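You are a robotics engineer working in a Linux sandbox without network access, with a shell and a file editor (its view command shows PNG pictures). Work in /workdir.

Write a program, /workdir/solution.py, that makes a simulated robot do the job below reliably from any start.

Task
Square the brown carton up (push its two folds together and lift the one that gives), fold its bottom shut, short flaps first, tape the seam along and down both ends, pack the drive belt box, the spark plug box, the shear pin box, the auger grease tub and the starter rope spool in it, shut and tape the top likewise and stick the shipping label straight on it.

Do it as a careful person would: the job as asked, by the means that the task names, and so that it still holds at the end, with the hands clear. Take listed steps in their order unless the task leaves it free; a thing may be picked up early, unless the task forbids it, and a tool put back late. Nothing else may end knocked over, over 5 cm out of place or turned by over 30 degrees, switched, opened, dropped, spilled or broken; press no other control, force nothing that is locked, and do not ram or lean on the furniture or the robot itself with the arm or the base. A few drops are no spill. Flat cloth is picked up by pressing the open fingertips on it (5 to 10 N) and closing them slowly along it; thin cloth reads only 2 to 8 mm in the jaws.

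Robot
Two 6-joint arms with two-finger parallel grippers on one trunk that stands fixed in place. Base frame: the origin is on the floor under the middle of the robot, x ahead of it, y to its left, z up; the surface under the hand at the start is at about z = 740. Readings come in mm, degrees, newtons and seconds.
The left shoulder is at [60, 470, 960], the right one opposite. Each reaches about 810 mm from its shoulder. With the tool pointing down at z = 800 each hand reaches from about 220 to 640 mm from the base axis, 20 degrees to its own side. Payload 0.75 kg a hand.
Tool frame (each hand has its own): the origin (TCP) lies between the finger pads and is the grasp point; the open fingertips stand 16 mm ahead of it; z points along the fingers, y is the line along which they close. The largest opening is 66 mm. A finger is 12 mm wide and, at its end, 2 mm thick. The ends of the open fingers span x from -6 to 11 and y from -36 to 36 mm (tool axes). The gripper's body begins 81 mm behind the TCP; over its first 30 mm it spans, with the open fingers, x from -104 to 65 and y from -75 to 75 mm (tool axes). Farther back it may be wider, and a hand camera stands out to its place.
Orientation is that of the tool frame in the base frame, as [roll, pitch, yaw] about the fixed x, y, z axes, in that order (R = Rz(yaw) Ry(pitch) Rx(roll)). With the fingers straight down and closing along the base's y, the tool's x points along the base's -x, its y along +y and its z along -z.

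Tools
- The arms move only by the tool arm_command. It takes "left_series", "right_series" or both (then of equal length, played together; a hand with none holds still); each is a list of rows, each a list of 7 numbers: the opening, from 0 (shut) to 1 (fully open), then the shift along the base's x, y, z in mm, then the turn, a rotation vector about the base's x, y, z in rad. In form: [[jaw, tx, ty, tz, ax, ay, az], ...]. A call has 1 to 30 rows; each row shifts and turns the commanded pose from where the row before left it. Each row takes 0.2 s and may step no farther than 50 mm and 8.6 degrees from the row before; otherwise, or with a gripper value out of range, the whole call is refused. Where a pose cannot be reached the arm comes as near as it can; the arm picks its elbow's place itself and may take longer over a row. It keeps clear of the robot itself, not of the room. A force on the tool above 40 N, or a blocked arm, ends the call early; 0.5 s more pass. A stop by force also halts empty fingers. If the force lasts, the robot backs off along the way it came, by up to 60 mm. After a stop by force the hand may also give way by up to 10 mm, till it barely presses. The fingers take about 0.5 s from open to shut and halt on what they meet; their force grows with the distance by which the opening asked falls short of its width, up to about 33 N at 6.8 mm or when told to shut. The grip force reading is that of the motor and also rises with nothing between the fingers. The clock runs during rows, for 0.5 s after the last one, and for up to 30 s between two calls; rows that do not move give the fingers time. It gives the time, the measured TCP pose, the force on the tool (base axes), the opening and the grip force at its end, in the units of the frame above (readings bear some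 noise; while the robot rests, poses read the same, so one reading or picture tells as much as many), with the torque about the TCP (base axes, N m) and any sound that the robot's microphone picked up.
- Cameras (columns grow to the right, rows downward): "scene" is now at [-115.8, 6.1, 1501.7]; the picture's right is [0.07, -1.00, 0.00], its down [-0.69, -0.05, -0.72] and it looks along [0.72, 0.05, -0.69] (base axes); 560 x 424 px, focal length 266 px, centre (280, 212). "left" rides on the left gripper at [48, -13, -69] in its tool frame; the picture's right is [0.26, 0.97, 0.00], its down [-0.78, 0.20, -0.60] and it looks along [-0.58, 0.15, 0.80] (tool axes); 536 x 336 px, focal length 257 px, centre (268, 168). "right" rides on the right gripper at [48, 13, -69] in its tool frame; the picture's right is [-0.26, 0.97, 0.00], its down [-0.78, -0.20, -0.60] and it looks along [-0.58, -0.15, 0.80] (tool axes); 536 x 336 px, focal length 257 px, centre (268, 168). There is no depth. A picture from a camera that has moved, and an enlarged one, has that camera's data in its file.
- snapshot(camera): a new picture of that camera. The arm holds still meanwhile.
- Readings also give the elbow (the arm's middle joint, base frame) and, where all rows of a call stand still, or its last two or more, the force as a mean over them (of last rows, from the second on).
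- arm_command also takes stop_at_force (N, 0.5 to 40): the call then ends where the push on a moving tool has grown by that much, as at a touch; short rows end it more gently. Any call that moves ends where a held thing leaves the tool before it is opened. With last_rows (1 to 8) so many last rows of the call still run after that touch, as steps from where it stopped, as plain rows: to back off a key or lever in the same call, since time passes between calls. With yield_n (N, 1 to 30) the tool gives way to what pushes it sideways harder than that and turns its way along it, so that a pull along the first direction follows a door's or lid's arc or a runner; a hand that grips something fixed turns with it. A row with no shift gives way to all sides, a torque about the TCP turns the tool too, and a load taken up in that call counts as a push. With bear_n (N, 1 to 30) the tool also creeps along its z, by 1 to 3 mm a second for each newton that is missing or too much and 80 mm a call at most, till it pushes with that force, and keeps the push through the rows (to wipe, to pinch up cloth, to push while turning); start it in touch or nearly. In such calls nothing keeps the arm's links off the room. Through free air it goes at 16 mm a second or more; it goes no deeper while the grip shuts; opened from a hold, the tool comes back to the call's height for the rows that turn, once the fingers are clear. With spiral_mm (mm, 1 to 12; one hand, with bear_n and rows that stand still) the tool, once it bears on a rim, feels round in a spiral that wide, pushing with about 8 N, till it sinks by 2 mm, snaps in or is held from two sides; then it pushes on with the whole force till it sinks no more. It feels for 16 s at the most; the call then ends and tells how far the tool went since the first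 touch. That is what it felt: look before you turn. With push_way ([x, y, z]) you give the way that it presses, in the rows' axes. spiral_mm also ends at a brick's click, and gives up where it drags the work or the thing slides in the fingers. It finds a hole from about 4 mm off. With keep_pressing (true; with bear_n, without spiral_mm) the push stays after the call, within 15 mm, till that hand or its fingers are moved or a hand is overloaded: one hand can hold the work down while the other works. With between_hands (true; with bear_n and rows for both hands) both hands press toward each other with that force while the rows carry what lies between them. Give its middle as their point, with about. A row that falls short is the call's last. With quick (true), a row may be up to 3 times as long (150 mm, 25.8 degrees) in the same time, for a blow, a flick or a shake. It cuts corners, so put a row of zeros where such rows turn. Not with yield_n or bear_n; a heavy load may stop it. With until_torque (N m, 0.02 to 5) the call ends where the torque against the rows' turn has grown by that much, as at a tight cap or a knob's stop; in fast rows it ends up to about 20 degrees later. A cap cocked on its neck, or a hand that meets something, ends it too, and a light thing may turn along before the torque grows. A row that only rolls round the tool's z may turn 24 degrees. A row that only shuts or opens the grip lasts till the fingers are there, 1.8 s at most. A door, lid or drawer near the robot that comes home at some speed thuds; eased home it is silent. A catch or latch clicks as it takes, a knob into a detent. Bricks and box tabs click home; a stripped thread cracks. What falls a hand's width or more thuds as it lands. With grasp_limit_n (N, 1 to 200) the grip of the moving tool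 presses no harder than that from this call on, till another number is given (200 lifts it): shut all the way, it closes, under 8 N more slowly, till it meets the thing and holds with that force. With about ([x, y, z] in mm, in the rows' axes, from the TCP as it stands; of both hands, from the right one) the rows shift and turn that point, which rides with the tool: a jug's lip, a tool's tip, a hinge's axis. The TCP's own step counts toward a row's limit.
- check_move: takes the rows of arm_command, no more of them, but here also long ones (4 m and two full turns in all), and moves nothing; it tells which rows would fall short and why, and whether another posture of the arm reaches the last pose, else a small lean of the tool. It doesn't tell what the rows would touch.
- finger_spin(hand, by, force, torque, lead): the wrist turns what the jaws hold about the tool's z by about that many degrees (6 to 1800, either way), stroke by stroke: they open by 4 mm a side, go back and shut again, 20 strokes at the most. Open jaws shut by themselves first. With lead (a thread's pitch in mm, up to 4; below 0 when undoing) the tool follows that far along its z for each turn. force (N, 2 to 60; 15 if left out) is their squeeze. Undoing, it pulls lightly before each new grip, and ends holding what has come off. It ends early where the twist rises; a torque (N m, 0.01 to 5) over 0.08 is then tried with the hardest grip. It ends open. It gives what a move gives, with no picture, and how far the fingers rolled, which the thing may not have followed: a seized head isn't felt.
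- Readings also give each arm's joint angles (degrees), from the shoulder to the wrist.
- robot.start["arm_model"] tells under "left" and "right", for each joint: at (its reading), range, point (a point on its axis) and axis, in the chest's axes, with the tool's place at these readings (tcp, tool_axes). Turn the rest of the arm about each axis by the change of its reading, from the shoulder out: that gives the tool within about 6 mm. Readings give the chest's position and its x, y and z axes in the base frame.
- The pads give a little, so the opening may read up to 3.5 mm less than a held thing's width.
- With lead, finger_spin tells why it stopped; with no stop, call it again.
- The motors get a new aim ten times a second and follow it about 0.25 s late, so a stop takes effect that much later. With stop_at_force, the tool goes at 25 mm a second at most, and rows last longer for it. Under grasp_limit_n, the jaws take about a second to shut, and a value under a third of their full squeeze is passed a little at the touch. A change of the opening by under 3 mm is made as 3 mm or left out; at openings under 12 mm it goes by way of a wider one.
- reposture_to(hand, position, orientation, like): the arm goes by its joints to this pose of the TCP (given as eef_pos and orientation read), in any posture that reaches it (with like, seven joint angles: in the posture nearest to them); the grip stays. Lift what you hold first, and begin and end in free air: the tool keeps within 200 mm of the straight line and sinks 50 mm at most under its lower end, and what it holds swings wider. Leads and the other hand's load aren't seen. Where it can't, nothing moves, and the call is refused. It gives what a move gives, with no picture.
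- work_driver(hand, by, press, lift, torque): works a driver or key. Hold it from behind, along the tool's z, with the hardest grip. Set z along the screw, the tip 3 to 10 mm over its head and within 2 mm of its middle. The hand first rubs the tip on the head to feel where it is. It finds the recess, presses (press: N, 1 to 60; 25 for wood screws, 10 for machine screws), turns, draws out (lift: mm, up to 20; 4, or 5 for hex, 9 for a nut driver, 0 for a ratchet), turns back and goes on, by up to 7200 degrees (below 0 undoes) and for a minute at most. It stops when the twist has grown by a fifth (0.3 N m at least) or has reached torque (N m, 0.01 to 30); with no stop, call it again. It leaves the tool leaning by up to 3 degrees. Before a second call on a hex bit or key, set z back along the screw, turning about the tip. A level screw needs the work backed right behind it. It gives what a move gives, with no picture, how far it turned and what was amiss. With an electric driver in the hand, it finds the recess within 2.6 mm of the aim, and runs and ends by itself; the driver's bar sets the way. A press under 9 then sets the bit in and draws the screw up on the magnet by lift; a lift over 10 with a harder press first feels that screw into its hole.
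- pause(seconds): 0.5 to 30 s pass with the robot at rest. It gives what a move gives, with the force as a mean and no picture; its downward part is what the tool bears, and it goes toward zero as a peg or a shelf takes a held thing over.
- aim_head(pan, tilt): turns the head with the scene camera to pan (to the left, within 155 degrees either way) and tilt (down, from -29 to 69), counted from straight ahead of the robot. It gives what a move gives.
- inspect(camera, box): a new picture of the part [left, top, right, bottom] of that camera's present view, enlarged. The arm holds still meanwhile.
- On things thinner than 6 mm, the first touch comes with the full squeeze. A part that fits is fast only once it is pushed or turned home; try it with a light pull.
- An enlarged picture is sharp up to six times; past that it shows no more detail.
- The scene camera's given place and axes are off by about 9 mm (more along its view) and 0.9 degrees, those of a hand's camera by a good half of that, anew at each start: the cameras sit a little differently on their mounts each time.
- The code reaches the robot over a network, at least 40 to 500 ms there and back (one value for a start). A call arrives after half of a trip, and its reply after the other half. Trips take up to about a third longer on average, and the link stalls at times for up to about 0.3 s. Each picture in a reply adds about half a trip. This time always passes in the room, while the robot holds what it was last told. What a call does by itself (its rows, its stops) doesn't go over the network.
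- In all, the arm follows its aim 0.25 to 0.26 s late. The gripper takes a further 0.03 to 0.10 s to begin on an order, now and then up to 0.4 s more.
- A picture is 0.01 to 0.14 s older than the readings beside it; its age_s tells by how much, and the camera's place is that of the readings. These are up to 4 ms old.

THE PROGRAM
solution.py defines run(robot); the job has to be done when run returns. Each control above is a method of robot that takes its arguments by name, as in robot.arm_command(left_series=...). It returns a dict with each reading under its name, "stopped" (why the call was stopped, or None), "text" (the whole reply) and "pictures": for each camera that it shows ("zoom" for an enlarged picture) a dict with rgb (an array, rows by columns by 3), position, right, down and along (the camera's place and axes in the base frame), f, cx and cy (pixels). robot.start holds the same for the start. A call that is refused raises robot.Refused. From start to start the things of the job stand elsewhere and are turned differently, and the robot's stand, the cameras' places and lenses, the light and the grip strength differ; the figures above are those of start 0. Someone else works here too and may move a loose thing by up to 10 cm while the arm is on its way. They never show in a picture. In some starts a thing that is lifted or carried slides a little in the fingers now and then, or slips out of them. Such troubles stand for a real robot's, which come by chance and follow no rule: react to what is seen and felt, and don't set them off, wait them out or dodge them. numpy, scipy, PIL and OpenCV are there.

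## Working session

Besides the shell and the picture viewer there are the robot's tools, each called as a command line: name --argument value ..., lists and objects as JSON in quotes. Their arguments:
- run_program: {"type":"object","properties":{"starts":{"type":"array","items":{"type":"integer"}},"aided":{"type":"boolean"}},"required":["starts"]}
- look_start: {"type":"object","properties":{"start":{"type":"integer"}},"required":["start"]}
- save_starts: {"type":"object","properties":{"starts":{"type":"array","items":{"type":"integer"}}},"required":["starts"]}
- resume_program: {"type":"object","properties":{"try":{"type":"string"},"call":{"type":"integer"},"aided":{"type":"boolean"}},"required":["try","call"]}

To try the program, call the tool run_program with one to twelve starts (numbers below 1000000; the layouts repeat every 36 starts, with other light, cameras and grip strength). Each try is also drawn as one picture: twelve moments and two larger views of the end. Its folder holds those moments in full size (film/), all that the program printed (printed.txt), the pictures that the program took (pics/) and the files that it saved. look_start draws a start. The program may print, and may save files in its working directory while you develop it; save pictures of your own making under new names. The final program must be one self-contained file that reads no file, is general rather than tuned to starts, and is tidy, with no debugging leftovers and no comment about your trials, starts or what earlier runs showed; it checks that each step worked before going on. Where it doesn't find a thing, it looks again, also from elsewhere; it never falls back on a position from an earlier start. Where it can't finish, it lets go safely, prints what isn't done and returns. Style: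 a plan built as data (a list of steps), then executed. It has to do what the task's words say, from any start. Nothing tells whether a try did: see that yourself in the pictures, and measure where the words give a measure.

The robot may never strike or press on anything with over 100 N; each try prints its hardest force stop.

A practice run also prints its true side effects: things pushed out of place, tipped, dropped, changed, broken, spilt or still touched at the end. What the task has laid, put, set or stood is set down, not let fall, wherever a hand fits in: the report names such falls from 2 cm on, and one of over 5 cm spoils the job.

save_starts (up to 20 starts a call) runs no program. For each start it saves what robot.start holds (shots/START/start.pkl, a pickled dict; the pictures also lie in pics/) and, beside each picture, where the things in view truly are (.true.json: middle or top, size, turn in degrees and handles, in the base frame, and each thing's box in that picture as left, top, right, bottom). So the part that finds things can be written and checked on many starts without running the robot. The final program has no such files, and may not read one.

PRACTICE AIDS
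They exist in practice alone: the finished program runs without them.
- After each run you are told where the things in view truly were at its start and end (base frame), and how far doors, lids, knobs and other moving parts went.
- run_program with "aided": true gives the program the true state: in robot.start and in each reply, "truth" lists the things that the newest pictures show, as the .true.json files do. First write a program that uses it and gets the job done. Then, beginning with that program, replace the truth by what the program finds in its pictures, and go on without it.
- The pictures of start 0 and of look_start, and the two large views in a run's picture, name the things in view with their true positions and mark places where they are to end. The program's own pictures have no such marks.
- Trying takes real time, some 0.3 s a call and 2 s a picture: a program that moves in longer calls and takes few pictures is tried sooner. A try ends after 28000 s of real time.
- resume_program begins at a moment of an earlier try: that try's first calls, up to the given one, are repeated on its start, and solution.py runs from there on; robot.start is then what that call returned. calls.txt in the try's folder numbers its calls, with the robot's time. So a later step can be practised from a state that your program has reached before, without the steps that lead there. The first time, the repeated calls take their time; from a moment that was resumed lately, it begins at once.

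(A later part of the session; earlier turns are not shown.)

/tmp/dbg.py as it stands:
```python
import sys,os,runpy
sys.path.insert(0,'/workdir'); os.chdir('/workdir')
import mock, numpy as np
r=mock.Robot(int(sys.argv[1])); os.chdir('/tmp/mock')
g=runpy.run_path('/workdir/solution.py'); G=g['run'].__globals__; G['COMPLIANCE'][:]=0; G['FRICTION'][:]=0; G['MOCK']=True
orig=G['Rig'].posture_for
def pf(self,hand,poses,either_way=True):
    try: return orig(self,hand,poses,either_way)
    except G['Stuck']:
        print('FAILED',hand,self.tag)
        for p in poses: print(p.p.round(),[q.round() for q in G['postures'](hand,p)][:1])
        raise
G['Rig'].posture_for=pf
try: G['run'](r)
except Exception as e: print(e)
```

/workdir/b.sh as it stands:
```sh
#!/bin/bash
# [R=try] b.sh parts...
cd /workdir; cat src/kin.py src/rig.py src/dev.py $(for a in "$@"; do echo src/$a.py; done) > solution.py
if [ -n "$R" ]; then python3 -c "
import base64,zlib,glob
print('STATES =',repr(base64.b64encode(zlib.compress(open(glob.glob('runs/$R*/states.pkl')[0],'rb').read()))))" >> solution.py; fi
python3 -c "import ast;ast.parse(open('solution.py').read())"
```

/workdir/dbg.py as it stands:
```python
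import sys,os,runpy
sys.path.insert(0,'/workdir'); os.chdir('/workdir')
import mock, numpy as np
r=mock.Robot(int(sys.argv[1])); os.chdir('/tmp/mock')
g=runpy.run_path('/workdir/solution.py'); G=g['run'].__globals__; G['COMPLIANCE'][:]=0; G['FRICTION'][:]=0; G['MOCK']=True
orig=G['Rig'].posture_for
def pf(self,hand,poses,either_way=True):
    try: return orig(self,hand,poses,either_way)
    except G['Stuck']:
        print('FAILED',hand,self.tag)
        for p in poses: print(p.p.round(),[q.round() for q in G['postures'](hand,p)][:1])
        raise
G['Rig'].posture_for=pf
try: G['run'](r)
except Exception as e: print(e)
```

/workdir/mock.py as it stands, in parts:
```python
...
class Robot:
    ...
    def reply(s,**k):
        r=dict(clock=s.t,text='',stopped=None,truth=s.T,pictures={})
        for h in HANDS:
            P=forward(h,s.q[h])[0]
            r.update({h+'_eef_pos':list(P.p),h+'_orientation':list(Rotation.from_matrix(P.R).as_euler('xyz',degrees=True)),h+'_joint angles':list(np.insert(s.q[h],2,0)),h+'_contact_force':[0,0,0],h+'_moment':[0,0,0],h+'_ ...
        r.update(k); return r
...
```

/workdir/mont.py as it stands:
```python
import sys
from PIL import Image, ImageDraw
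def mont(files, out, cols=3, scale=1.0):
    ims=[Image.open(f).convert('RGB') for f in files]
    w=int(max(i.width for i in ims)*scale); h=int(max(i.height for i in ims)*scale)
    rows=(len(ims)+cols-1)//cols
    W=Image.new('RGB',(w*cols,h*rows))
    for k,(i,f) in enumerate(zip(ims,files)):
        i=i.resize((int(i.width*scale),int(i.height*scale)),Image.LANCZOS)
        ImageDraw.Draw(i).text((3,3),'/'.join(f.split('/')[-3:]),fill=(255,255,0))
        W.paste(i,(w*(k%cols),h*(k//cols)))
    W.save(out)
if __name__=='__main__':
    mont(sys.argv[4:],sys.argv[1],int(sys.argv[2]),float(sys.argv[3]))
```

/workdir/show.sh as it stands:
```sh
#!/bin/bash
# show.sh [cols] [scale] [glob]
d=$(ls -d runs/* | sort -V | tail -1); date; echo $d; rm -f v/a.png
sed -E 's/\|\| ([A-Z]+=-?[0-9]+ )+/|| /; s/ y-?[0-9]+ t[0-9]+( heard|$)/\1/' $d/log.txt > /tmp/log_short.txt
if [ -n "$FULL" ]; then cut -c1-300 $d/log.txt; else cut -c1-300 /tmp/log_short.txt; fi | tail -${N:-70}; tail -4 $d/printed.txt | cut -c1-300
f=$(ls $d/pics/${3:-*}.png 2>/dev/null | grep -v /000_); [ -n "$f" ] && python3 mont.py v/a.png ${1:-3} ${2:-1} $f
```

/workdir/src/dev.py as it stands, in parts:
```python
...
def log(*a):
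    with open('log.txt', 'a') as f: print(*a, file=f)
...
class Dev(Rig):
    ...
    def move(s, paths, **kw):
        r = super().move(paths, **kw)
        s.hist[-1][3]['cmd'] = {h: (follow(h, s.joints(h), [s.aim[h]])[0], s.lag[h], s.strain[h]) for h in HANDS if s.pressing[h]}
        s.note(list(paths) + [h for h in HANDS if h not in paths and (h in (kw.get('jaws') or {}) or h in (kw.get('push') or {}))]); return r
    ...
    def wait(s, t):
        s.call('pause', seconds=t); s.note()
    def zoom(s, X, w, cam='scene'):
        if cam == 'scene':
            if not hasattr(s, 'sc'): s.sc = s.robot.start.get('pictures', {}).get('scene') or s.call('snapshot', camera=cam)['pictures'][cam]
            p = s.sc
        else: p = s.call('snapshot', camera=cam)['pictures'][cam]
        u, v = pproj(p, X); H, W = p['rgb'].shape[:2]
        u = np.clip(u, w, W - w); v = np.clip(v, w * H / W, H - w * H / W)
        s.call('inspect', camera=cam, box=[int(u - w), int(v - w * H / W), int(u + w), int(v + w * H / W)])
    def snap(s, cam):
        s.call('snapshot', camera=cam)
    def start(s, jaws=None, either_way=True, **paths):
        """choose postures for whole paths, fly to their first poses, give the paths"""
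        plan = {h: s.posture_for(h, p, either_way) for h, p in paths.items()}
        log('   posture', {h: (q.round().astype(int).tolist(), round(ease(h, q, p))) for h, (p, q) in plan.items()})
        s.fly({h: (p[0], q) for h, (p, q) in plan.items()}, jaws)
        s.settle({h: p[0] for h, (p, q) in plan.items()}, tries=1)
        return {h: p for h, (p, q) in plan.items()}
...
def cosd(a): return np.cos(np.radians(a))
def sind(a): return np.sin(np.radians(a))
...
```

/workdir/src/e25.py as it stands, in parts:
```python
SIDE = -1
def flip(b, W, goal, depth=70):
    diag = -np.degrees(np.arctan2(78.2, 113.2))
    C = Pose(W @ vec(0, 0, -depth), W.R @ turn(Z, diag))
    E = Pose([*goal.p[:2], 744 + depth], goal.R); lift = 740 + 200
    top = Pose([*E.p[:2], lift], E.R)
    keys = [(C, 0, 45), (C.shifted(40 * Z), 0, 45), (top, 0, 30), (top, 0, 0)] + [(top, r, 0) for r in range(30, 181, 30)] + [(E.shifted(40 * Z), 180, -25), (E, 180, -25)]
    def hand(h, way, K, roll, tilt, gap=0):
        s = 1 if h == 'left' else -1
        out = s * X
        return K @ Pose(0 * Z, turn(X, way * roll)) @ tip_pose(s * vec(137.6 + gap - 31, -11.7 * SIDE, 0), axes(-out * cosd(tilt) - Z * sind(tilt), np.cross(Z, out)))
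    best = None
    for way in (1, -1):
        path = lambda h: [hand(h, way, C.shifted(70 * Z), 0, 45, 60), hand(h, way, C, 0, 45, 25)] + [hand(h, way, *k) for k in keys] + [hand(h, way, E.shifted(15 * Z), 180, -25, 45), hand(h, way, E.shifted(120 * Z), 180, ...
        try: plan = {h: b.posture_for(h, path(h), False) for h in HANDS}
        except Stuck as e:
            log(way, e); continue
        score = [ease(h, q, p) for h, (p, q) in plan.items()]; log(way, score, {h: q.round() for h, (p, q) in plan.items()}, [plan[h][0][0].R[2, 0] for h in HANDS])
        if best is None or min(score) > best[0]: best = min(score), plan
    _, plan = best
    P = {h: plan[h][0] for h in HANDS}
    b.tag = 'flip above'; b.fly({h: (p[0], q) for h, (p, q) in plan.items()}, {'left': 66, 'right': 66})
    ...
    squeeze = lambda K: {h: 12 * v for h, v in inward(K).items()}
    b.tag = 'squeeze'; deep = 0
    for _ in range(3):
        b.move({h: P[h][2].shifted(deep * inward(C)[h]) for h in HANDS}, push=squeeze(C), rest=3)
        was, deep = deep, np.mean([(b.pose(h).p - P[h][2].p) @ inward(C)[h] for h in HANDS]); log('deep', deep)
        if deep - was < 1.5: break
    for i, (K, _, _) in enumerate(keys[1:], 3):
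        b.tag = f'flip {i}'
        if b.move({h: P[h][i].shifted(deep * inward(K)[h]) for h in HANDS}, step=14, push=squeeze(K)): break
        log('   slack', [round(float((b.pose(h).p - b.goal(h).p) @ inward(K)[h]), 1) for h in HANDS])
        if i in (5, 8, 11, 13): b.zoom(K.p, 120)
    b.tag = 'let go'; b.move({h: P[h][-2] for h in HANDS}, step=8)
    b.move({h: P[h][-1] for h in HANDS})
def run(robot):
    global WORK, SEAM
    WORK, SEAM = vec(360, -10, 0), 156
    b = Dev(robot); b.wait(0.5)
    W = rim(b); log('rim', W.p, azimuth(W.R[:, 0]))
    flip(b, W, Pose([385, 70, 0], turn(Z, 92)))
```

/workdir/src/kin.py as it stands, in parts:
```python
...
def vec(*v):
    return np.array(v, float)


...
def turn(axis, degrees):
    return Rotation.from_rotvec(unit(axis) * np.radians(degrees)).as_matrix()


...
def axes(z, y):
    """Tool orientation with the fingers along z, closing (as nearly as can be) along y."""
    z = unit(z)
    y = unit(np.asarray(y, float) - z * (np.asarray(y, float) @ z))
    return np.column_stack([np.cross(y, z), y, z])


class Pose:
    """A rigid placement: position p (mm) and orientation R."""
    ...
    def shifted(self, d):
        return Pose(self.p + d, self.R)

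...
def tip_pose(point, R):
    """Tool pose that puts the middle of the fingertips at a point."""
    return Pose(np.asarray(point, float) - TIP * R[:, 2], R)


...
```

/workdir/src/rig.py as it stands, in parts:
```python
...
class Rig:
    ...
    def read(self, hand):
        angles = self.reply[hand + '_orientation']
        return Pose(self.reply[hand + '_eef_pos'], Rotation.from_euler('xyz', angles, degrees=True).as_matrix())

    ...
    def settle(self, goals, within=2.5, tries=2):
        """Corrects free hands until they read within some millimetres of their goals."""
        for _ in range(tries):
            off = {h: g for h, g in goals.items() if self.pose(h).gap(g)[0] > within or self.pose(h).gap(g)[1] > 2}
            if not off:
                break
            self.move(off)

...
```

```bash
cd /workdir; python3 dbg.py 22 2>/dev/null | sed 's/array//g' | tail -19
```

```text
[390. 260. 943.] [([   8.,    7.,  123.,   67.,   61., -121.])]
FAILED left start
[257. 136. 928.] [([  60.,   -8.,  138.,  -12.,    4., -168.])]
[276. 106. 858.] [([  60.,   10.,  135., -176.,   10.,   -4.])]
[289.  85. 858.] [([  60.,   13.,  130., -175.,    8.,   -4.])]
[289.  85. 898.] [([  60.,    7.,  128.,  -76.,    1., -104.])]
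[369. 190. 948.] [([ 19.,   8., 124.,  79.,  55.,  57.])]
[369. 192. 940.] [([ 15.,  24., 129., 105.,  83.,  26.])]
[371. 192. 934.] [([ 14.,  26., 129., 105.,  83.,  -5.])]
[375. 192. 930.] [([ 14.,  27., 128., 105.,  83., -35.])]
[381. 193. 928.] [([ 14.,  28., 126., 104.,  83., -65.])]
[387. 193. 930.] [([ 14.,  28., 125., 104.,  83., -94.])]
[391. 193. 934.] [([  13.,   28.,  124.,  104.,   83., -123.])]
[392. 193. 940.] [([  13.,   27.,  124.,  103.,   83., -152.])]
[392. 191. 861.] [([  17.,   26.,  123.,   92.,   59., -145.])]
[392. 191. 821.] [([  17.,   33.,  122.,   96.,   60., -153.])]
[391. 236. 836.] [([   9.,   30.,  125.,   89.,   63., -152.])]
[390. 260. 943.] [([   8.,    7.,  123.,   67.,   61., -121.])]
cannot unpack non-iterable NoneType object
```

```bash
cd /workdir; python3 - <<'EOF'
s=open('src/e25.py').read()
s=s.replace("        out = s * X\n","        out = s * X\n        if h == 'left': tilt = min(tilt, 22); roll += 12\n")
s=s.replace("hand(h, way, E.shifted(120 * Z), 180, -35, 70)","hand(h, way, E.shifted(120 * Z), 180, -25, 70)")
open('src/e25.py','w').write(s)
EOF
R=066 ./b.sh e11 e25; python3 mock.py 22 2>/dev/null;  cat /tmp/mock/log.txt | grep -v '^#' | head -4
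```

```text
flip above {'l.slack': 14}
flip beside {'l.slack': 10, 'l.stand': 0}
squeeze {'l.slack': 11, 'l.stand': 0}
flip 3 {'l.slack': 11, 'l.stand': 0}
flip 4 {'l.stand': 17}
time 38 tags 15
rim [360. -10. 917.] 156.0
1 [10.186828831547302, 21.447866735517366] {'left': array([  55.,   -1.,  152.,  -12.,  -40., -161.]), 'right': array([  22.,   37.,   71., -135.,  -84., -109.])} [np.float64(0.9069226627836249), np.float64(0.7071067811865476)]
-1 the left hand has no posture for [255. 138. 920.]
deep 6.217601673168345e-14
```

resume_program --try "066_start22" --call 203 --aided true

```text
start 22: the program ran to its end; ended at 376 s after 25 calls; force stops 2, the hardest at 44 N; side effects: none; picture: runs/070_start22/film.png
truly, at the start (base frame, mm): drive belt box middle [562.0, 139.0, 753.0], turned -174.0 degrees; brown carton inside top [325.0, 70.0, 818.0], turned -90.0 degrees; spark plug box middle [374.0, 417.0, 752.0], turned 113.0 degrees; shear pin box middle [587.0, 270.0, 754.0], turned -155.0 degrees; auger grease tub middle [540.0, 34.0, 758.0], turned -16.0 degrees; starter rope spool middle [289.0, 379.0, 755.0], turned -103.0 degrees; shipping label middle [515.0, -275.0, 815.0], turned -90.0 degrees; brown carton back bottom flap middle [281.0, -80.0, 751.0], turned to 0.0 degrees (shut 90.0, open 0.0); brown carton back wall middle [370.0, -80.0, 751.0], turned to 178.0 degrees (shut 90.0, open 0.0); brown carton front bottom flap middle [281.0, 70.0, 742.0], turned to 0.0 degrees (shut 90.0, open 0.0); brown carton left bottom flap middle [285.0, 105.0, 748.0], turned to 0.0 degrees (shut 90.0, open 0.0); brown carton back top flap middle [459.0, -80.0, 751.0], turned to 0.0 degrees (shut 90.0, open 0.0); brown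 carton left wall middle [370.0, 105.0, 748.0], turned to 2.0 degrees (shut 90.0, open 0.0); brown carton front top flap middle [459.0, 70.0, 742.0], turned to 0.0 degrees (shut 90.0, open 0.0); brown carton left top flap middle [455.0, 105.0, 748.0], turned to 0.0 degrees (shut 90.0, open 0.0); label feeder middle [541.0, -275.0, 777.0], turned -90.0 degrees
truly, at the end (base frame, mm): brown carton middle [351.0, 80.0, 866.0], turned 150.0 degrees; drive belt box middle [562.0, 139.0, 753.0], turned -174.0 degrees; brown carton inside top [313.0, 14.0, 911.0], turned 150.0 degrees; spark plug box middle [374.0, 417.0, 752.0], turned 113.0 degrees; shear pin box middle [587.0, 270.0, 754.0], turned -155.0 degrees; starter rope spool middle [289.0, 379.0, 755.0], turned -103.0 degrees; shipping label middle [515.0, -275.0, 815.0], turned -90.0 degrees; brown carton left bottom flap middle [376.0, -23.0, 913.0], turned to 89.9 degrees (shut 90.0, open 0.0); brown carton left wall middle [409.0, -43.0, 866.0], turned to 89.4 degrees (shut 90.0, open 0.0); brown carton back bottom flap middle [292.0, -19.0, 917.0], turned to 89.6 degrees (shut 90.0, open 0.0); brown carton back wall middle [273.0, -52.0, 866.0], turned to 90.6 degrees (shut 90.0, open 0.0); brown carton front bottom flap middle [332.0, 47.0, 917.0], turned to 90.2 degrees (shut 90.0, open 0.0); brown carton back top flap middle [273.0, -52.0, 778.0], turned to -0.3 degrees (shut 90.0, open 0.0); brown carton right bottom flap middle [248.0, 51.0, 913.0], turned to 89.9 degrees (shut 90.0, open 0.0); label feeder middle [541.0, -275.0, 777.0], turned -90.0 degrees; brown carton right wall middle [215.0, 70.0, 866.0], turned to 89.4 degrees (shut 90.0, open 0.0)
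truly, parts that move: brown carton back bottom flap turns from 90 (shut) to 0 (open) degrees: 0 at the start, 0 to 89.6 on the way, 89.6 at the end; brown carton back wall turns from 90 (shut) to 0 (open) degrees: 178 at the start, 90.6 to 178 on the way, 90.6 at the end; brown carton front bottom flap turns from 90 (shut) to 0 (open) degrees: 0 at the start, 0 to 90.2 on the way, 90.2 at the end; brown carton left bottom flap turns from 90 (shut) to 0 (open) degrees: 0 at the start, 0 to 89.9 on the way, 89.9 at the end; brown carton back top flap turns from 90 (shut) to 0 (open) degrees: 0 at the start, -0.3 to 2.2 on the way, -0.3 at the end; brown carton left wall turns from 90 (shut) to 0 (open) degrees: 2 at the start, 2 to 89.4 on the way, 89.4 at the end; brown carton front top flap turns from 90 (shut) to 0 (open) degrees: 0 at the start, 0 to 0 on the way, 0 at the end; brown carton left top flap turns from 90 (shut) to 0 (open) degrees: 0 at the start, 0 to 0 on the way, -0 at the end
```

```bash
cd /workdir; FULL=1 ./show.sh 2 0.8 '*zoom' | sed -E 's/([A-Z]+=[0-9]+ )+//'
```

```text
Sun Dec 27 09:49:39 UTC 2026
runs/070_start22
state of 337.9
#0 t338 start || car 393 65 866 y156 t90
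#1 t339 start
rim [361.7  -4.9 916.5] 156.5014343240479
1 [10.033285524620737, 20.746720416424793] {'left': array([  55.,   -1.,  153.,  -12.,  -40., -161.]), 'right': array([  23.,   39.,   69., -135.,  -84., -109.])} [np.float64(0.9069226627836248), np.float64(0.7071067811865475)]
-1 the left hand has no posture for [255. 142. 920.]
#4 t349 flip above |l 257 143 925 e 0 -1 0 F 1 0 -4 w66 |r 469 -152 926 e 3 -2 -2 F 2 0 -3 w66 || car 393 65 866 y156 t90
   TEXT left hand out of reach, approached as far as the arm can: row 2 (row 2: the arm would meet the robot's body; short by 6.0 mm and 0.0 degrees)
#5 t350 flip beside |l 266 132 897 e -10 18 42 F -2 3 3 w66 |r 456 -136 894 e 9 -16 36 F 2 0 1 w66
   TEXT left hand out of reach, approached as far as the arm can: row 1 (row 1: the arm would meet the robot's body; short by 24.0 mm and 0.0 degrees)
#6 t351 flip beside |l 266 132 896 e -10 18 42 F -1 3 3 w66 |r 452 -129 876 e 4 -9 18 F 1 1 1 w66
   TEXT left hand out of reach, approached as far as the arm can: row 1 (row 1: the arm would meet the robot's body; short by 23.0 mm and 0.0 degrees)
#7 t352 flip beside |l 266 131 897 e -10 17 42 F -2 3 3 w66 |r 449 -124 866 e 2 -4 8 F 2 0 1 w66
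   TEXT left hand out of reach, approached as far as the arm can: row 1 (row 1: the arm would meet the robot's body; short by 7.0 mm and 0.0 degrees)
#8 t353 flip beside |l 266 131 897 e -23 38 42 F -2 2 4 w66 |r 446 -121 865 e 12 -22 7 F 2 0 2 w66
   TEXT left hand out of reach, approached as far as the arm can: row 1 (row 1: the arm would meet the robot's body; short by 21.0 mm and 0.0 degrees)
#9 t354 squeeze |l 266 131 897 e -23 38 42 F -1 2 3 w66 |r 439 -109 863 e 5 -11 5 F 2 0 1 w66 || car 391 69 866 y157 t90
deep -27.84853333755233
#10 t355 flip 3 |l 253 154 939 e -21 37 45 F 3 -4 -4 w66 |r 454 -132 900 e 6 -10 2 F 0 -1 -3 w66
   slack [-42.7, -11.5]
#11 t358 flip 4 |l 339 254 984 e -30 35 36 F -5 0 -1 w66 |r 414 -92 955 e 13 -14 7 F 5 2 -2 w66 || car 391 69 866 y157 t90
   slack [-36.3, -14.2]
#12 t360 flip 5 |l 339 256 978 e -29 36 36 F 1 -1 3 w66 |r 413 -94 947 e 11 -14 7 F 1 1 2 w66
   slack [-36.9, -14.6]
#15 t362 flip 6 |l 342 256 986 e -29 36 38 F 0 0 -4 w66 |r 411 -94 942 e 11 -14 8 F 0 -1 1 w66
   slack [-36.8, -14.8]
#16 t363 flip 7 |l 346 256 989 e -30 35 38 F -1 0 -3 w66 |r 413 -96 944 e 17 -16 14 F 5 0 9 w64 || car 388 68 866 y157 t90
   slack [-36.4, -16.4]
#17 t365 flip 8 |l 352 256 986 e -30 35 35 F -4 -1 3 w66 |r 408 -96 948 e 18 -16 19 F 6 2 3 w65 || car 371 71 866 y154 t90
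   slack [-36.1, -16.3]
#19 t367 flip 9 |l 357 255 983 e -30 35 35 F -4 0 1 w66 |r 399 -96 944 e 15 -15 14 F 4 1 0 w66 || car 355 77 866 y151 t90
   slack [-35.8, -15.4]
#20 t369 flip 10 |l 360 255 979 e -31 35 35 F -5 0 2 w66 |r 394 -96 943 e 14 -15 9 F 3 2 -2 w66 || car 351 78 866 y150 t90
   slack [-35.6, -15.5]
#21 t370 flip 11 |l 362 256 974 e -29 35 37 F -4 0 0 w66 |r 391 -95 945 e 12 -15 5 F 5 2 -3 w66
   slack [-35.7, -15.0]
#23 t372 flip 12 |l 362 253 898 e -30 34 40 F 3 -1 -1 w66 |r 403 -79 930 e 25 0 70 F 1 1 0 w66 STOP stopped in row 6 (right hand): the force on the tool passed its limit at 44 N (the reading || car 350 78 866 y150 t90
#24 t375 let go |l 375 245 859 e -17 8 26 F 4 -1 -4 w66 |r 402 -80 929 e 23 16 93 F -2 0 2 w66 STOP stopped in row 9 (right hand): the force on the tool passed its limit at 44 N (the reading || car 351 80 866 y150 t90
#25 t376 let go |l 392 262 940 e 0 1 2 F 0 0 -2 w66 |r 382 -121 939 e 2 0 -1 F 4 2 -2 w66
```

View /workdir/v/a.png

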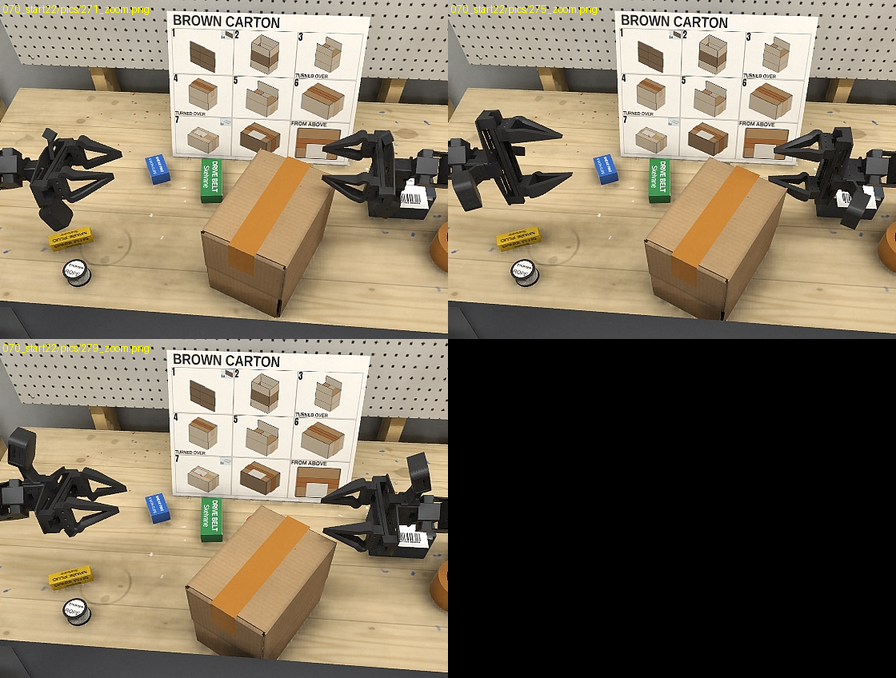

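```bash
cd /workdir; python3 - <<'EOF'
s=open('src/e25.py').read()
s=s.replace("; roll += 12","").replace("np.cross(Z, out)))","np.cross(out, Z)))").replace("depth=70","depth=82").replace(", 45)",", 40)").replace(", 45, ",", 40, ").replace("-25","-28").replace("[385, 70, 0]","[395, 70, 0]")
s=s.replace("        if b.move({h: P[h][i]","        if 'short' in b.reply['text']: return\n        if b.move({h: P[h][i]").replace("push=squeeze(K)): break","push=squeeze(K)): return")
open('src/e25.py','w').write(s)
EOF
R=066 ./b.sh e11 e25; python3 mock.py 22 2>/dev/null;  cat /tmp/mock/log.txt | grep -v '^#' | head -4
```

```text
flip beside {'l.stand': 0}
squeeze {'l.stand': 3}
flip 3 {'l.stand': 12}
time 38 tags 15
rim [360. -10. 917.] 156.0
1 the left hand has no posture for [256. 139. 911.]
-1 [22.037332696444395, 20.95254849234763] {'left': array([ 60.,   2., 152.,   2., -43.,  -1.]), 'right': array([  21.,   40.,   72., -131.,  -84.,   67.])} [np.float64(-0.9271838545667874), np.float64(-0.7660444431189781)]
deep 9.100869166326217e-14
```

```bash
cd /workdir; sed -i 's/WORK, SEAM = vec(360, -10, 0), 156/WORK, SEAM = vec(390, -131, 0), 141/' src/e25.py; R=066 ./b.sh e11 e25; python3 mock.py 22 2>/dev/null;  cat /tmp/mock/log.txt | grep -v '^#' | head -4; sed -n 197,199p runs/066*/calls.txt
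```

```text
time 39 tags 15
rim [ 390. -131.  917.] 141.0
1 [11.18361410663968, 31.6997775410953] {'left': array([  50.,   19.,  125.,  140.,   36., -155.]), 'right': array([   3.,   25.,   97.,   50.,   79., -123.])} [np.float64(-0.9271838545667873), np.float64(-0.766044443118978)]
-1 [22.03733269644441, 26.470884800624546] {'left': array([ 50.,  19., 125., -40., -36.,  25.]), 'right': array([   3.,   25.,   97., -130.,  -79.,   57.])} [np.float64(-0.9271838545667873), np.float64(-0.766044443118978)]
deep 6.817637189057886e-15
197 322.3 s arm_command
198 324.5 s arm_command
199 328.9 s arm_command
```

resume_program --try "066_start22" --call 198 --aided true

```text
start 22: the program ran to its end; ended at 367 s after 28 calls; force stops 0; side effects: none; picture: runs/071_start22/film.png
truly, at the start (base frame, mm): drive belt box middle [562.0, 139.0, 753.0], turned -174.0 degrees; brown carton inside top [325.0, 70.0, 818.0], turned -90.0 degrees; spark plug box middle [374.0, 417.0, 752.0], turned 113.0 degrees; shear pin box middle [587.0, 270.0, 754.0], turned -155.0 degrees; auger grease tub middle [540.0, 34.0, 758.0], turned -16.0 degrees; starter rope spool middle [289.0, 379.0, 755.0], turned -103.0 degrees; shipping label middle [515.0, -275.0, 815.0], turned -90.0 degrees; brown carton back bottom flap middle [281.0, -80.0, 751.0], turned to 0.0 degrees (shut 90.0, open 0.0); brown carton back wall middle [370.0, -80.0, 751.0], turned to 178.0 degrees (shut 90.0, open 0.0); brown carton front bottom flap middle [281.0, 70.0, 742.0], turned to 0.0 degrees (shut 90.0, open 0.0); brown carton left bottom flap middle [285.0, 105.0, 748.0], turned to 0.0 degrees (shut 90.0, open 0.0); brown carton back top flap middle [459.0, -80.0, 751.0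], turned to 0.0 degrees (shut 90.0, open 0.0); brown carton left wall middle [370.0, 105.0, 748.0], turned to 2.0 degrees (shut 90.0, open 0.0); brown carton front top flap middle [459.0, 70.0, 742.0], turned to 0.0 degrees (shut 90.0, open 0.0); brown carton left top flap middle [455.0, 105.0, 748.0], turned to 0.0 degrees (shut 90.0, open 0.0); label feeder middle [541.0, -275.0, 777.0], turned -90.0 degrees
truly, at the end (base frame, mm): brown carton middle [352.0, 120.0, 806.0], turned 53.0 degrees; drive belt box middle [564.0, 139.0, 753.0], turned -173.0 degrees; spark plug box middle [374.0, 417.0, 752.0], turned 113.0 degrees; shear pin box middle [587.0, 270.0, 754.0], turned -155.0 degrees; auger grease tub middle [540.0, 34.0, 758.0], turned -16.0 degrees; starter rope spool middle [289.0, 379.0, 755.0], turned -103.0 degrees; shipping label middle [515.0, -275.0, 815.0], turned -90.0 degrees; brown carton right top flap middle [473.0, 154.0, 906.0], turned to -0.0 degrees (shut 90.0, open 0.0); brown carton left top flap middle [340.0, -22.0, 876.0], turned to 1.4 degrees (shut 90.0, open 0.0); brown carton back top flap middle [468.0, 19.0, 896.0], turned to -0.1 degrees (shut 90.0, open 0.0); brown carton front top flap middle [344.0, 111.0, 894.0], turned to -0.3 degrees (shut 90.0, open 0.0); brown carton right wall middle [481.0, 162.0, 822.0], turned to 89.2 degrees (shut 90.0, open 0.0); brown carton left wall middle [347.0, -14.0, 792.0], turned to 89.2 degrees (shut 90.0, open 0.0); brown carton back wall middle [475.0, 28.0, 808.0], turned to 90.8 degrees (shut 90.0, open 0.0); brown carton right bottom flap middle [462.0, 137.0, 771.0], turned to 89.9 degrees (shut 90.0, open 0.0); brown carton left bottom flap middle [373.0, 21.0, 751.0], turned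 to 89.8 degrees (shut 90.0, open 0.0)
truly, parts that move: brown carton back bottom flap turns from 90 (shut) to 0 (open) degrees: 0 at the start, 0 to 89.6 on the way, 89.5 at the end; brown carton back wall turns from 90 (shut) to 0 (open) degrees: 178 at the start, 90.6 to 178 on the way, 90.8 at the end; brown carton front bottom flap turns from 90 (shut) to 0 (open) degrees: 0 at the start, 0 to 90.2 on the way, 90.2 at the end; brown carton left bottom flap turns from 90 (shut) to 0 (open) degrees: 0 at the start, 0 to 89.9 on the way, 89.8 at the end; brown carton back top flap turns from 90 (shut) to 0 (open) degrees: 0 at the start, -0.1 to 0.4 on the way, -0.1 at the end; brown carton left wall turns from 90 (shut) to 0 (open) degrees: 2 at the start, 2 to 89.3 on the way, 89.2 at the end; brown carton front top flap turns from 90 (shut) to 0 (open) degrees: 0 at the start, -0.3 to 0 on the way, -0.3 at the end; brown carton left top flap turns from 90 (shut) to 0 (open) degrees: 0 at the start, 0 to 1.5 on the way, 1.4 at the end
```

```bash
cd /workdir; FULL=1 ./show.sh 2 0.8 '*zoom' | sed -E 's/([A-Z]+=[0-9]+ )+//'
```

```text
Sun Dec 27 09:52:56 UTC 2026
runs/071_start22
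state of 324.5
#0 t324 start || car 438 -72 866 y141 t90 gun 370 -407 769 y19 t0
#1 t326 start
rim [ 389.7 -131.5  916.5] 141.51980175165698
1 [10.370691215025204, 31.6997775410953] {'left': array([  50.,   18.,  125.,  142.,   36., -156.]), 'right': array([   3.,   26.,   96.,   49.,   79., -123.])} [np.float64(-0.9271838545667873), np.float64(-0.766044443118978)]
-1 [22.03733269644441, 26.022279662169822] {'left': array([ 50.,  18., 125., -38., -36.,  24.]), 'right': array([   3.,   26.,   96., -131.,  -79.,   57.])} [np.float64(-0.9271838545667873), np.float64(-0.766044443118978)]
#4 t335 flip above |l 327 38 910 e 1 0 0 F 1 1 -1 w66 |r 453 -301 914 e 0 -2 0 F 1 0 -4 w66
#5 t337 flip beside |l 335 9 839 e -1 3 -1 F -3 4 3 w66 |r 441 -265 845 e -2 1 0 F 2 0 1 w66 || car 438 -72 866 y141 t90
#6 t338 flip beside |l 335 5 841 e -1 0 0 F -3 4 2 w66
#7 t338 flip beside |r 443 -267 846 e 1 -1 2 F -4 0 1 w66
#8 t340 flip beside |l 344 -18 839 e 1 1 -1 F -3 5 1 w66 |r 436 -242 843 e 1 0 -1 F 6 1 -3 w66 || car 462 -69 866 y136 t90
#9 t341 squeeze |l 342 -21 840 e -1 -3 0 F -8 17 -3 w66 |r 434 -240 844 e -2 2 0 F 10 -8 -3 w66 || car 459 -70 867 y137 t90
deep 2.112071962559345
#10 t343 squeeze |l 342 -22 840 e -2 -1 -1 F -11 24 1 w66 |r 434 -240 844 e -1 0 -1 F 8 -12 -3 w66 || car 459 -70 867 y138 t90
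deep 2.3034523352737555
#11 t344 flip 3 |l 342 -23 872 e -2 -3 -9 F -2 9 -5 w66 |r 436 -241 883 e 1 -2 -2 F 4 -14 -4 w66 || car 458 -70 902 y139 t89
   slack [1.9, -1.7]
#12 t348 flip 4 |l 380 183 952 e 1 -5 6 F -3 10 -3 w66 |r 416 -50 943 e 5 -2 -5 F -3 -15 -1 w66 || car 476 112 981 y127 t93
   slack [5.3, -2.6]
#13 t350 flip 5 |l 379 184 946 e 0 -6 6 F -1 7 2 w66 |r 414 -48 938 e 3 2 -2 F 3 -6 1 w66 || car 479 113 979 y126 t92
   slack [6.3, 1.9]
#16 t352 flip 6 |l 377 183 938 e -3 -7 4 F -6 9 0 w66 |r 415 -48 944 e 6 2 -2 F 6 -6 -2 w66 || car 454 113 1006 y124 t115
   slack [6.8, 1.7]
#17 t353 flip 7 |l 382 183 933 e -3 -7 3 F -6 10 -1 w66 |r 412 -49 952 e 7 1 1 F 6 -7 -2 w66 || car 420 112 1020 y112 t137
   slack [6.5, 0.9]
#18 t355 flip 8 |l 390 186 932 e -1 -5 4 F -4 11 -1 w66 |r 405 -49 954 e 6 1 2 F 4 -8 0 w66 || car 383 112 1015 y92 t148
   slack [4.6, 1.2]
#20 t357 flip 9 |l 397 186 930 e 0 -4 0 F -3 10 -1 w66 |r 394 -47 951 e 0 4 1 F 4 -7 -1 w66 || car 354 117 987 y71 t137
   slack [4.2, 3.8]
#21 t358 flip 10 |l 402 185 938 e 1 -5 3 F 0 6 -4 w66 |r 387 -45 948 e -2 5 2 F 2 -5 0 w66 || car 342 120 954 y58 t116
   slack [5.2, 5.4]
#22 t360 flip 11 |l 404 184 944 e 1 -6 4 F 2 6 -4 w66 |r 386 -45 940 e -2 5 0 F 1 -5 1 w66 || car 350 122 919 y54 t93
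   slack [6.4, 5.4]
#24 t362 flip 12 |l 406 187 879 e 3 -1 5 F 0 12 -3 w66 |r 388 -50 867 e 0 -1 -7 F -1 -11 -4 w66 || car 349 121 844 y54 t95
   slack [1.5, -0.9]
#25 t363 flip 13 |l 408 186 846 e 6 -2 13 F -2 16 9 w66 |r 388 -49 835 e 0 0 1 F -6 -20 6 w66 || car 357 123 806 y52 t89
   slack [2.7, -0.3]
#27 t365 let go |l 400 226 854 e -1 -5 5 F 4 -2 -3 w66 |r 390 -91 846 e 1 0 -2 F 4 3 -4 w66 || car 352 120 806 y53 t90
#28 t366 let go |l 402 261 953 e 1 0 0 F 1 -1 -4 w66 |r 392 -120 954 e 2 1 1 F 3 3 -2 w66
```

View /workdir/v/a.png

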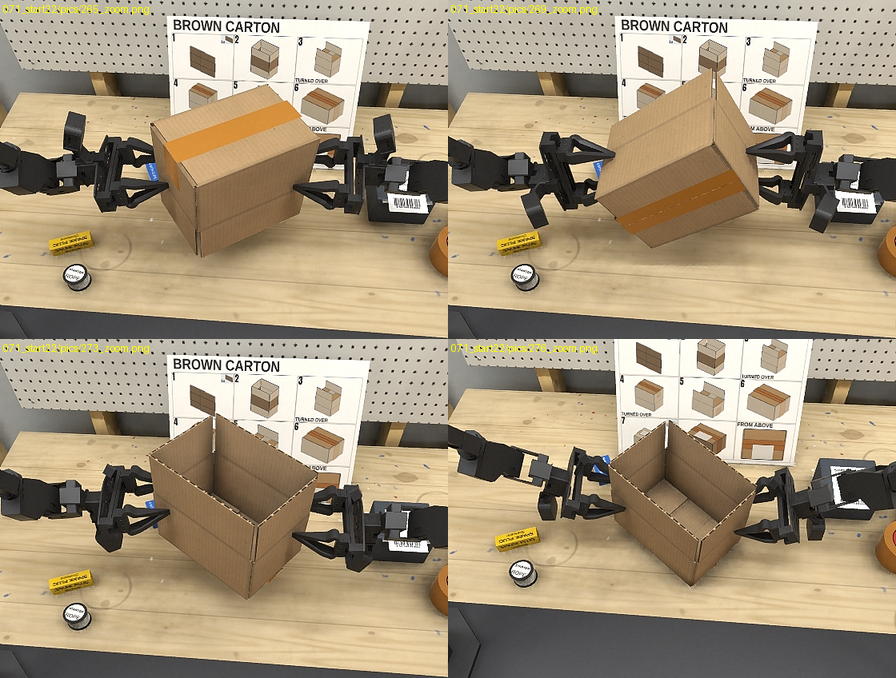

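```bash
cd /workdir; cat > src/e26.py <<'EOF'
def label_frame(b):
    g = b.T.get('shipping label', dict(centre=[515, -275, 815], yaw=-90)); log(g)
    return Pose(g['centre'], turn(Z, g['yaw'] + 90))
def run(robot):
    global WORK, SEAM
    WORK, SEAM = vec(390, -131, 0), 141
    b = Dev(robot); b.wait(0.5)
    L = label_frame(b)
    R = L.R @ axes(X * cosd(20) - Z * sind(20), Z)
    at = lambda x, z=0: tip_pose(L @ vec(x, 0, z), R)
    b.tag = 'label above'
    P = b.start(jaws={'right': 24}, right=[at(-90, 60), at(-80, 3), at(-42, 0), at(-45, 15), at(-60, 80)])['right']
    b.tag = 'label before'; b.move({'right': P[1]}, step=15); b.settle({'right': P[1]}); b.snap('right')
    b.tag = 'label in'; b.move({'right': P[2]}, step=8); b.snap('right')
    b.tag = 'pinch'; b.move({}, jaws={'right': 0}, rest=3); b.snap('right'); log(b.T.get('shipping label'))
    b.tag = 'peel'; b.move({'right': P[3]}, step=5); b.zoom(L.p, 46); log(b.T.get('shipping label'))
    b.move({'right': P[4]}, step=10); b.zoom(L.p + 40 * Z, 46); b.snap('right'); log(b.T.get('shipping label'))
EOF
R=066 ./b.sh e11 e26; python3 mock.py 22 2>/dev/null;  cat /tmp/mock/log.txt | grep -v '^#' | head -4; sed -n 203p runs/066*/calls.txt
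```

```text
time 15 tags 5
{'name': 'shipping label', 'centre': [515.0, -275.0, 815.0], 'size': [76.0, 114.0, 0.0], 'yaw': -90.0, 'tilt': 0, 'foot_top_z': [814.0, 816.0]}
   posture {'right': ([50, 17, 142, -121, 58, 71], 36)}
{'name': 'shipping label', 'centre': [515.0, -275.0, 815.0], 'size': [76.0, 114.0, 0.0], 'yaw': -90.0, 'tilt': 0, 'foot_top_z': [814.0, 816.0]}
{'name': 'shipping label', 'centre': [515.0, -275.0, 815.0], 'size': [76.0, 114.0, 0.0], 'yaw': -90.0, 'tilt': 0, 'foot_top_z': [814.0, 816.0]}
203 337.9 s arm_command
```

```bash
cd /workdir; ls; ls src; wc -l src/*.py; cat src/e26.py; cat b.sh; cat show.sh
```

```text
b.sh
dbg.py
fr.py
jh.py
lay.py
mock.py
mont.py
ortho.py
pics
runs
scan2.py
scan3.py
scan4.py
scan5.py
scan6.py
scan7.py
scan_tape.py
shots
show.sh
showm.sh
solution.py
src
st.py
st2.py
start0
v
dev.py
e1.py
e10.py
e11.py
e12.py
e13.py
e14.py
e15.py
e16.py
e17.py
e18.py
e19.py
e2.py
e20.py
e21.py
e22.py
e23.py
e24.py
e25.py
e26.py
e3.py
e4.py
e5.py
e6.py
e7.py
e8.py
e9.py
gun.py
kin.py
rig.py
x0.py
xbody.py
  102 src/dev.py
   20 src/e1.py
   42 src/e10.py
   69 src/e11.py
   19 src/e12.py
   25 src/e13.py
   31 src/e14.py
   25 src/e15.py
   28 src/e16.py
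   50 src/e17.py
   50 src/e18.py
   20 src/e19.py
   17 src/e2.py
   33 src/e20.py
    8 src/e21.py
   39 src/e22.py
   25 src/e23.py
   72 src/e24.py
   46 src/e25.py
   17 src/e26.py
   23 src/e3.py
   20 src/e4.py
   18 src/e5.py
   10 src/e6.py
   65 src/e7.py
   21 src/e8.py
   29 src/e9.py
   14 src/gun.py
  153 src/kin.py
  172 src/rig.py
   65 src/x0.py
  124 src/xbody.py
 1452 total
def label_frame(b):
    g = b.T.get('shipping label', dict(centre=[515, -275, 815], yaw=-90)); log(g)
    return Pose(g['centre'], turn(Z, g['yaw'] + 90))
def run(robot):
    global WORK, SEAM
    WORK, SEAM = vec(390, -131, 0), 141
    b = Dev(robot); b.wait(0.5)
    L = label_frame(b)
    R = L.R @ axes(X * cosd(20) - Z * sind(20), Z)
    at = lambda x, z=0: tip_pose(L @ vec(x, 0, z), R)
    b.tag = 'label above'
    P = b.start(jaws={'right': 24}, right=[at(-90, 60), at(-80, 3), at(-42, 0), at(-45, 15), at(-60, 80)])['right']
    b.tag = 'label before'; b.move({'right': P[1]}, step=15); b.settle({'right': P[1]}); b.snap('right')
    b.tag = 'label in'; b.move({'right': P[2]}, step=8); b.snap('right')
    b.tag = 'pinch'; b.move({}, jaws={'right': 0}, rest=3); b.snap('right'); log(b.T.get('shipping label'))
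    b.tag = 'peel'; b.move({'right': P[3]}, step=5); b.zoom(L.p, 46); log(b.T.get('shipping label'))
    b.move({'right': P[4]}, step=10); b.zoom(L.p + 40 * Z, 46); b.snap('right'); log(b.T.get('shipping label'))
#!/bin/bash
# [R=try] b.sh parts...
cd /workdir; cat src/kin.py src/rig.py src/dev.py $(for a in "$@"; do echo src/$a.py; done) > solution.py
if [ -n "$R" ]; then python3 -c "
import base64,zlib,glob
print('STATES =',repr(base64.b64encode(zlib.compress(open(glob.glob('runs/$R*/states.pkl')[0],'rb').read()))))" >> solution.py; fi
python3 -c "import ast;ast.parse(open('solution.py').read())"
#!/bin/bash
# show.sh [cols] [scale] [glob]
d=$(ls -d runs/* | sort -V | tail -1); date; echo $d; rm -f v/a.png
sed -E 's/\|\| ([A-Z]+=-?[0-9]+ )+/|| /; s/ y-?[0-9]+ t[0-9]+( heard|$)/\1/' $d/log.txt > /tmp/log_short.txt
if [ -n "$FULL" ]; then cut -c1-300 $d/log.txt; else cut -c1-300 /tmp/log_short.txt; fi | tail -${N:-70}; tail -4 $d/printed.txt | cut -c1-300
f=$(ls $d/pics/${3:-*}.png 2>/dev/null | grep -v /000_); [ -n "$f" ] && python3 mont.py v/a.png ${1:-3} ${2:-1} $f
```

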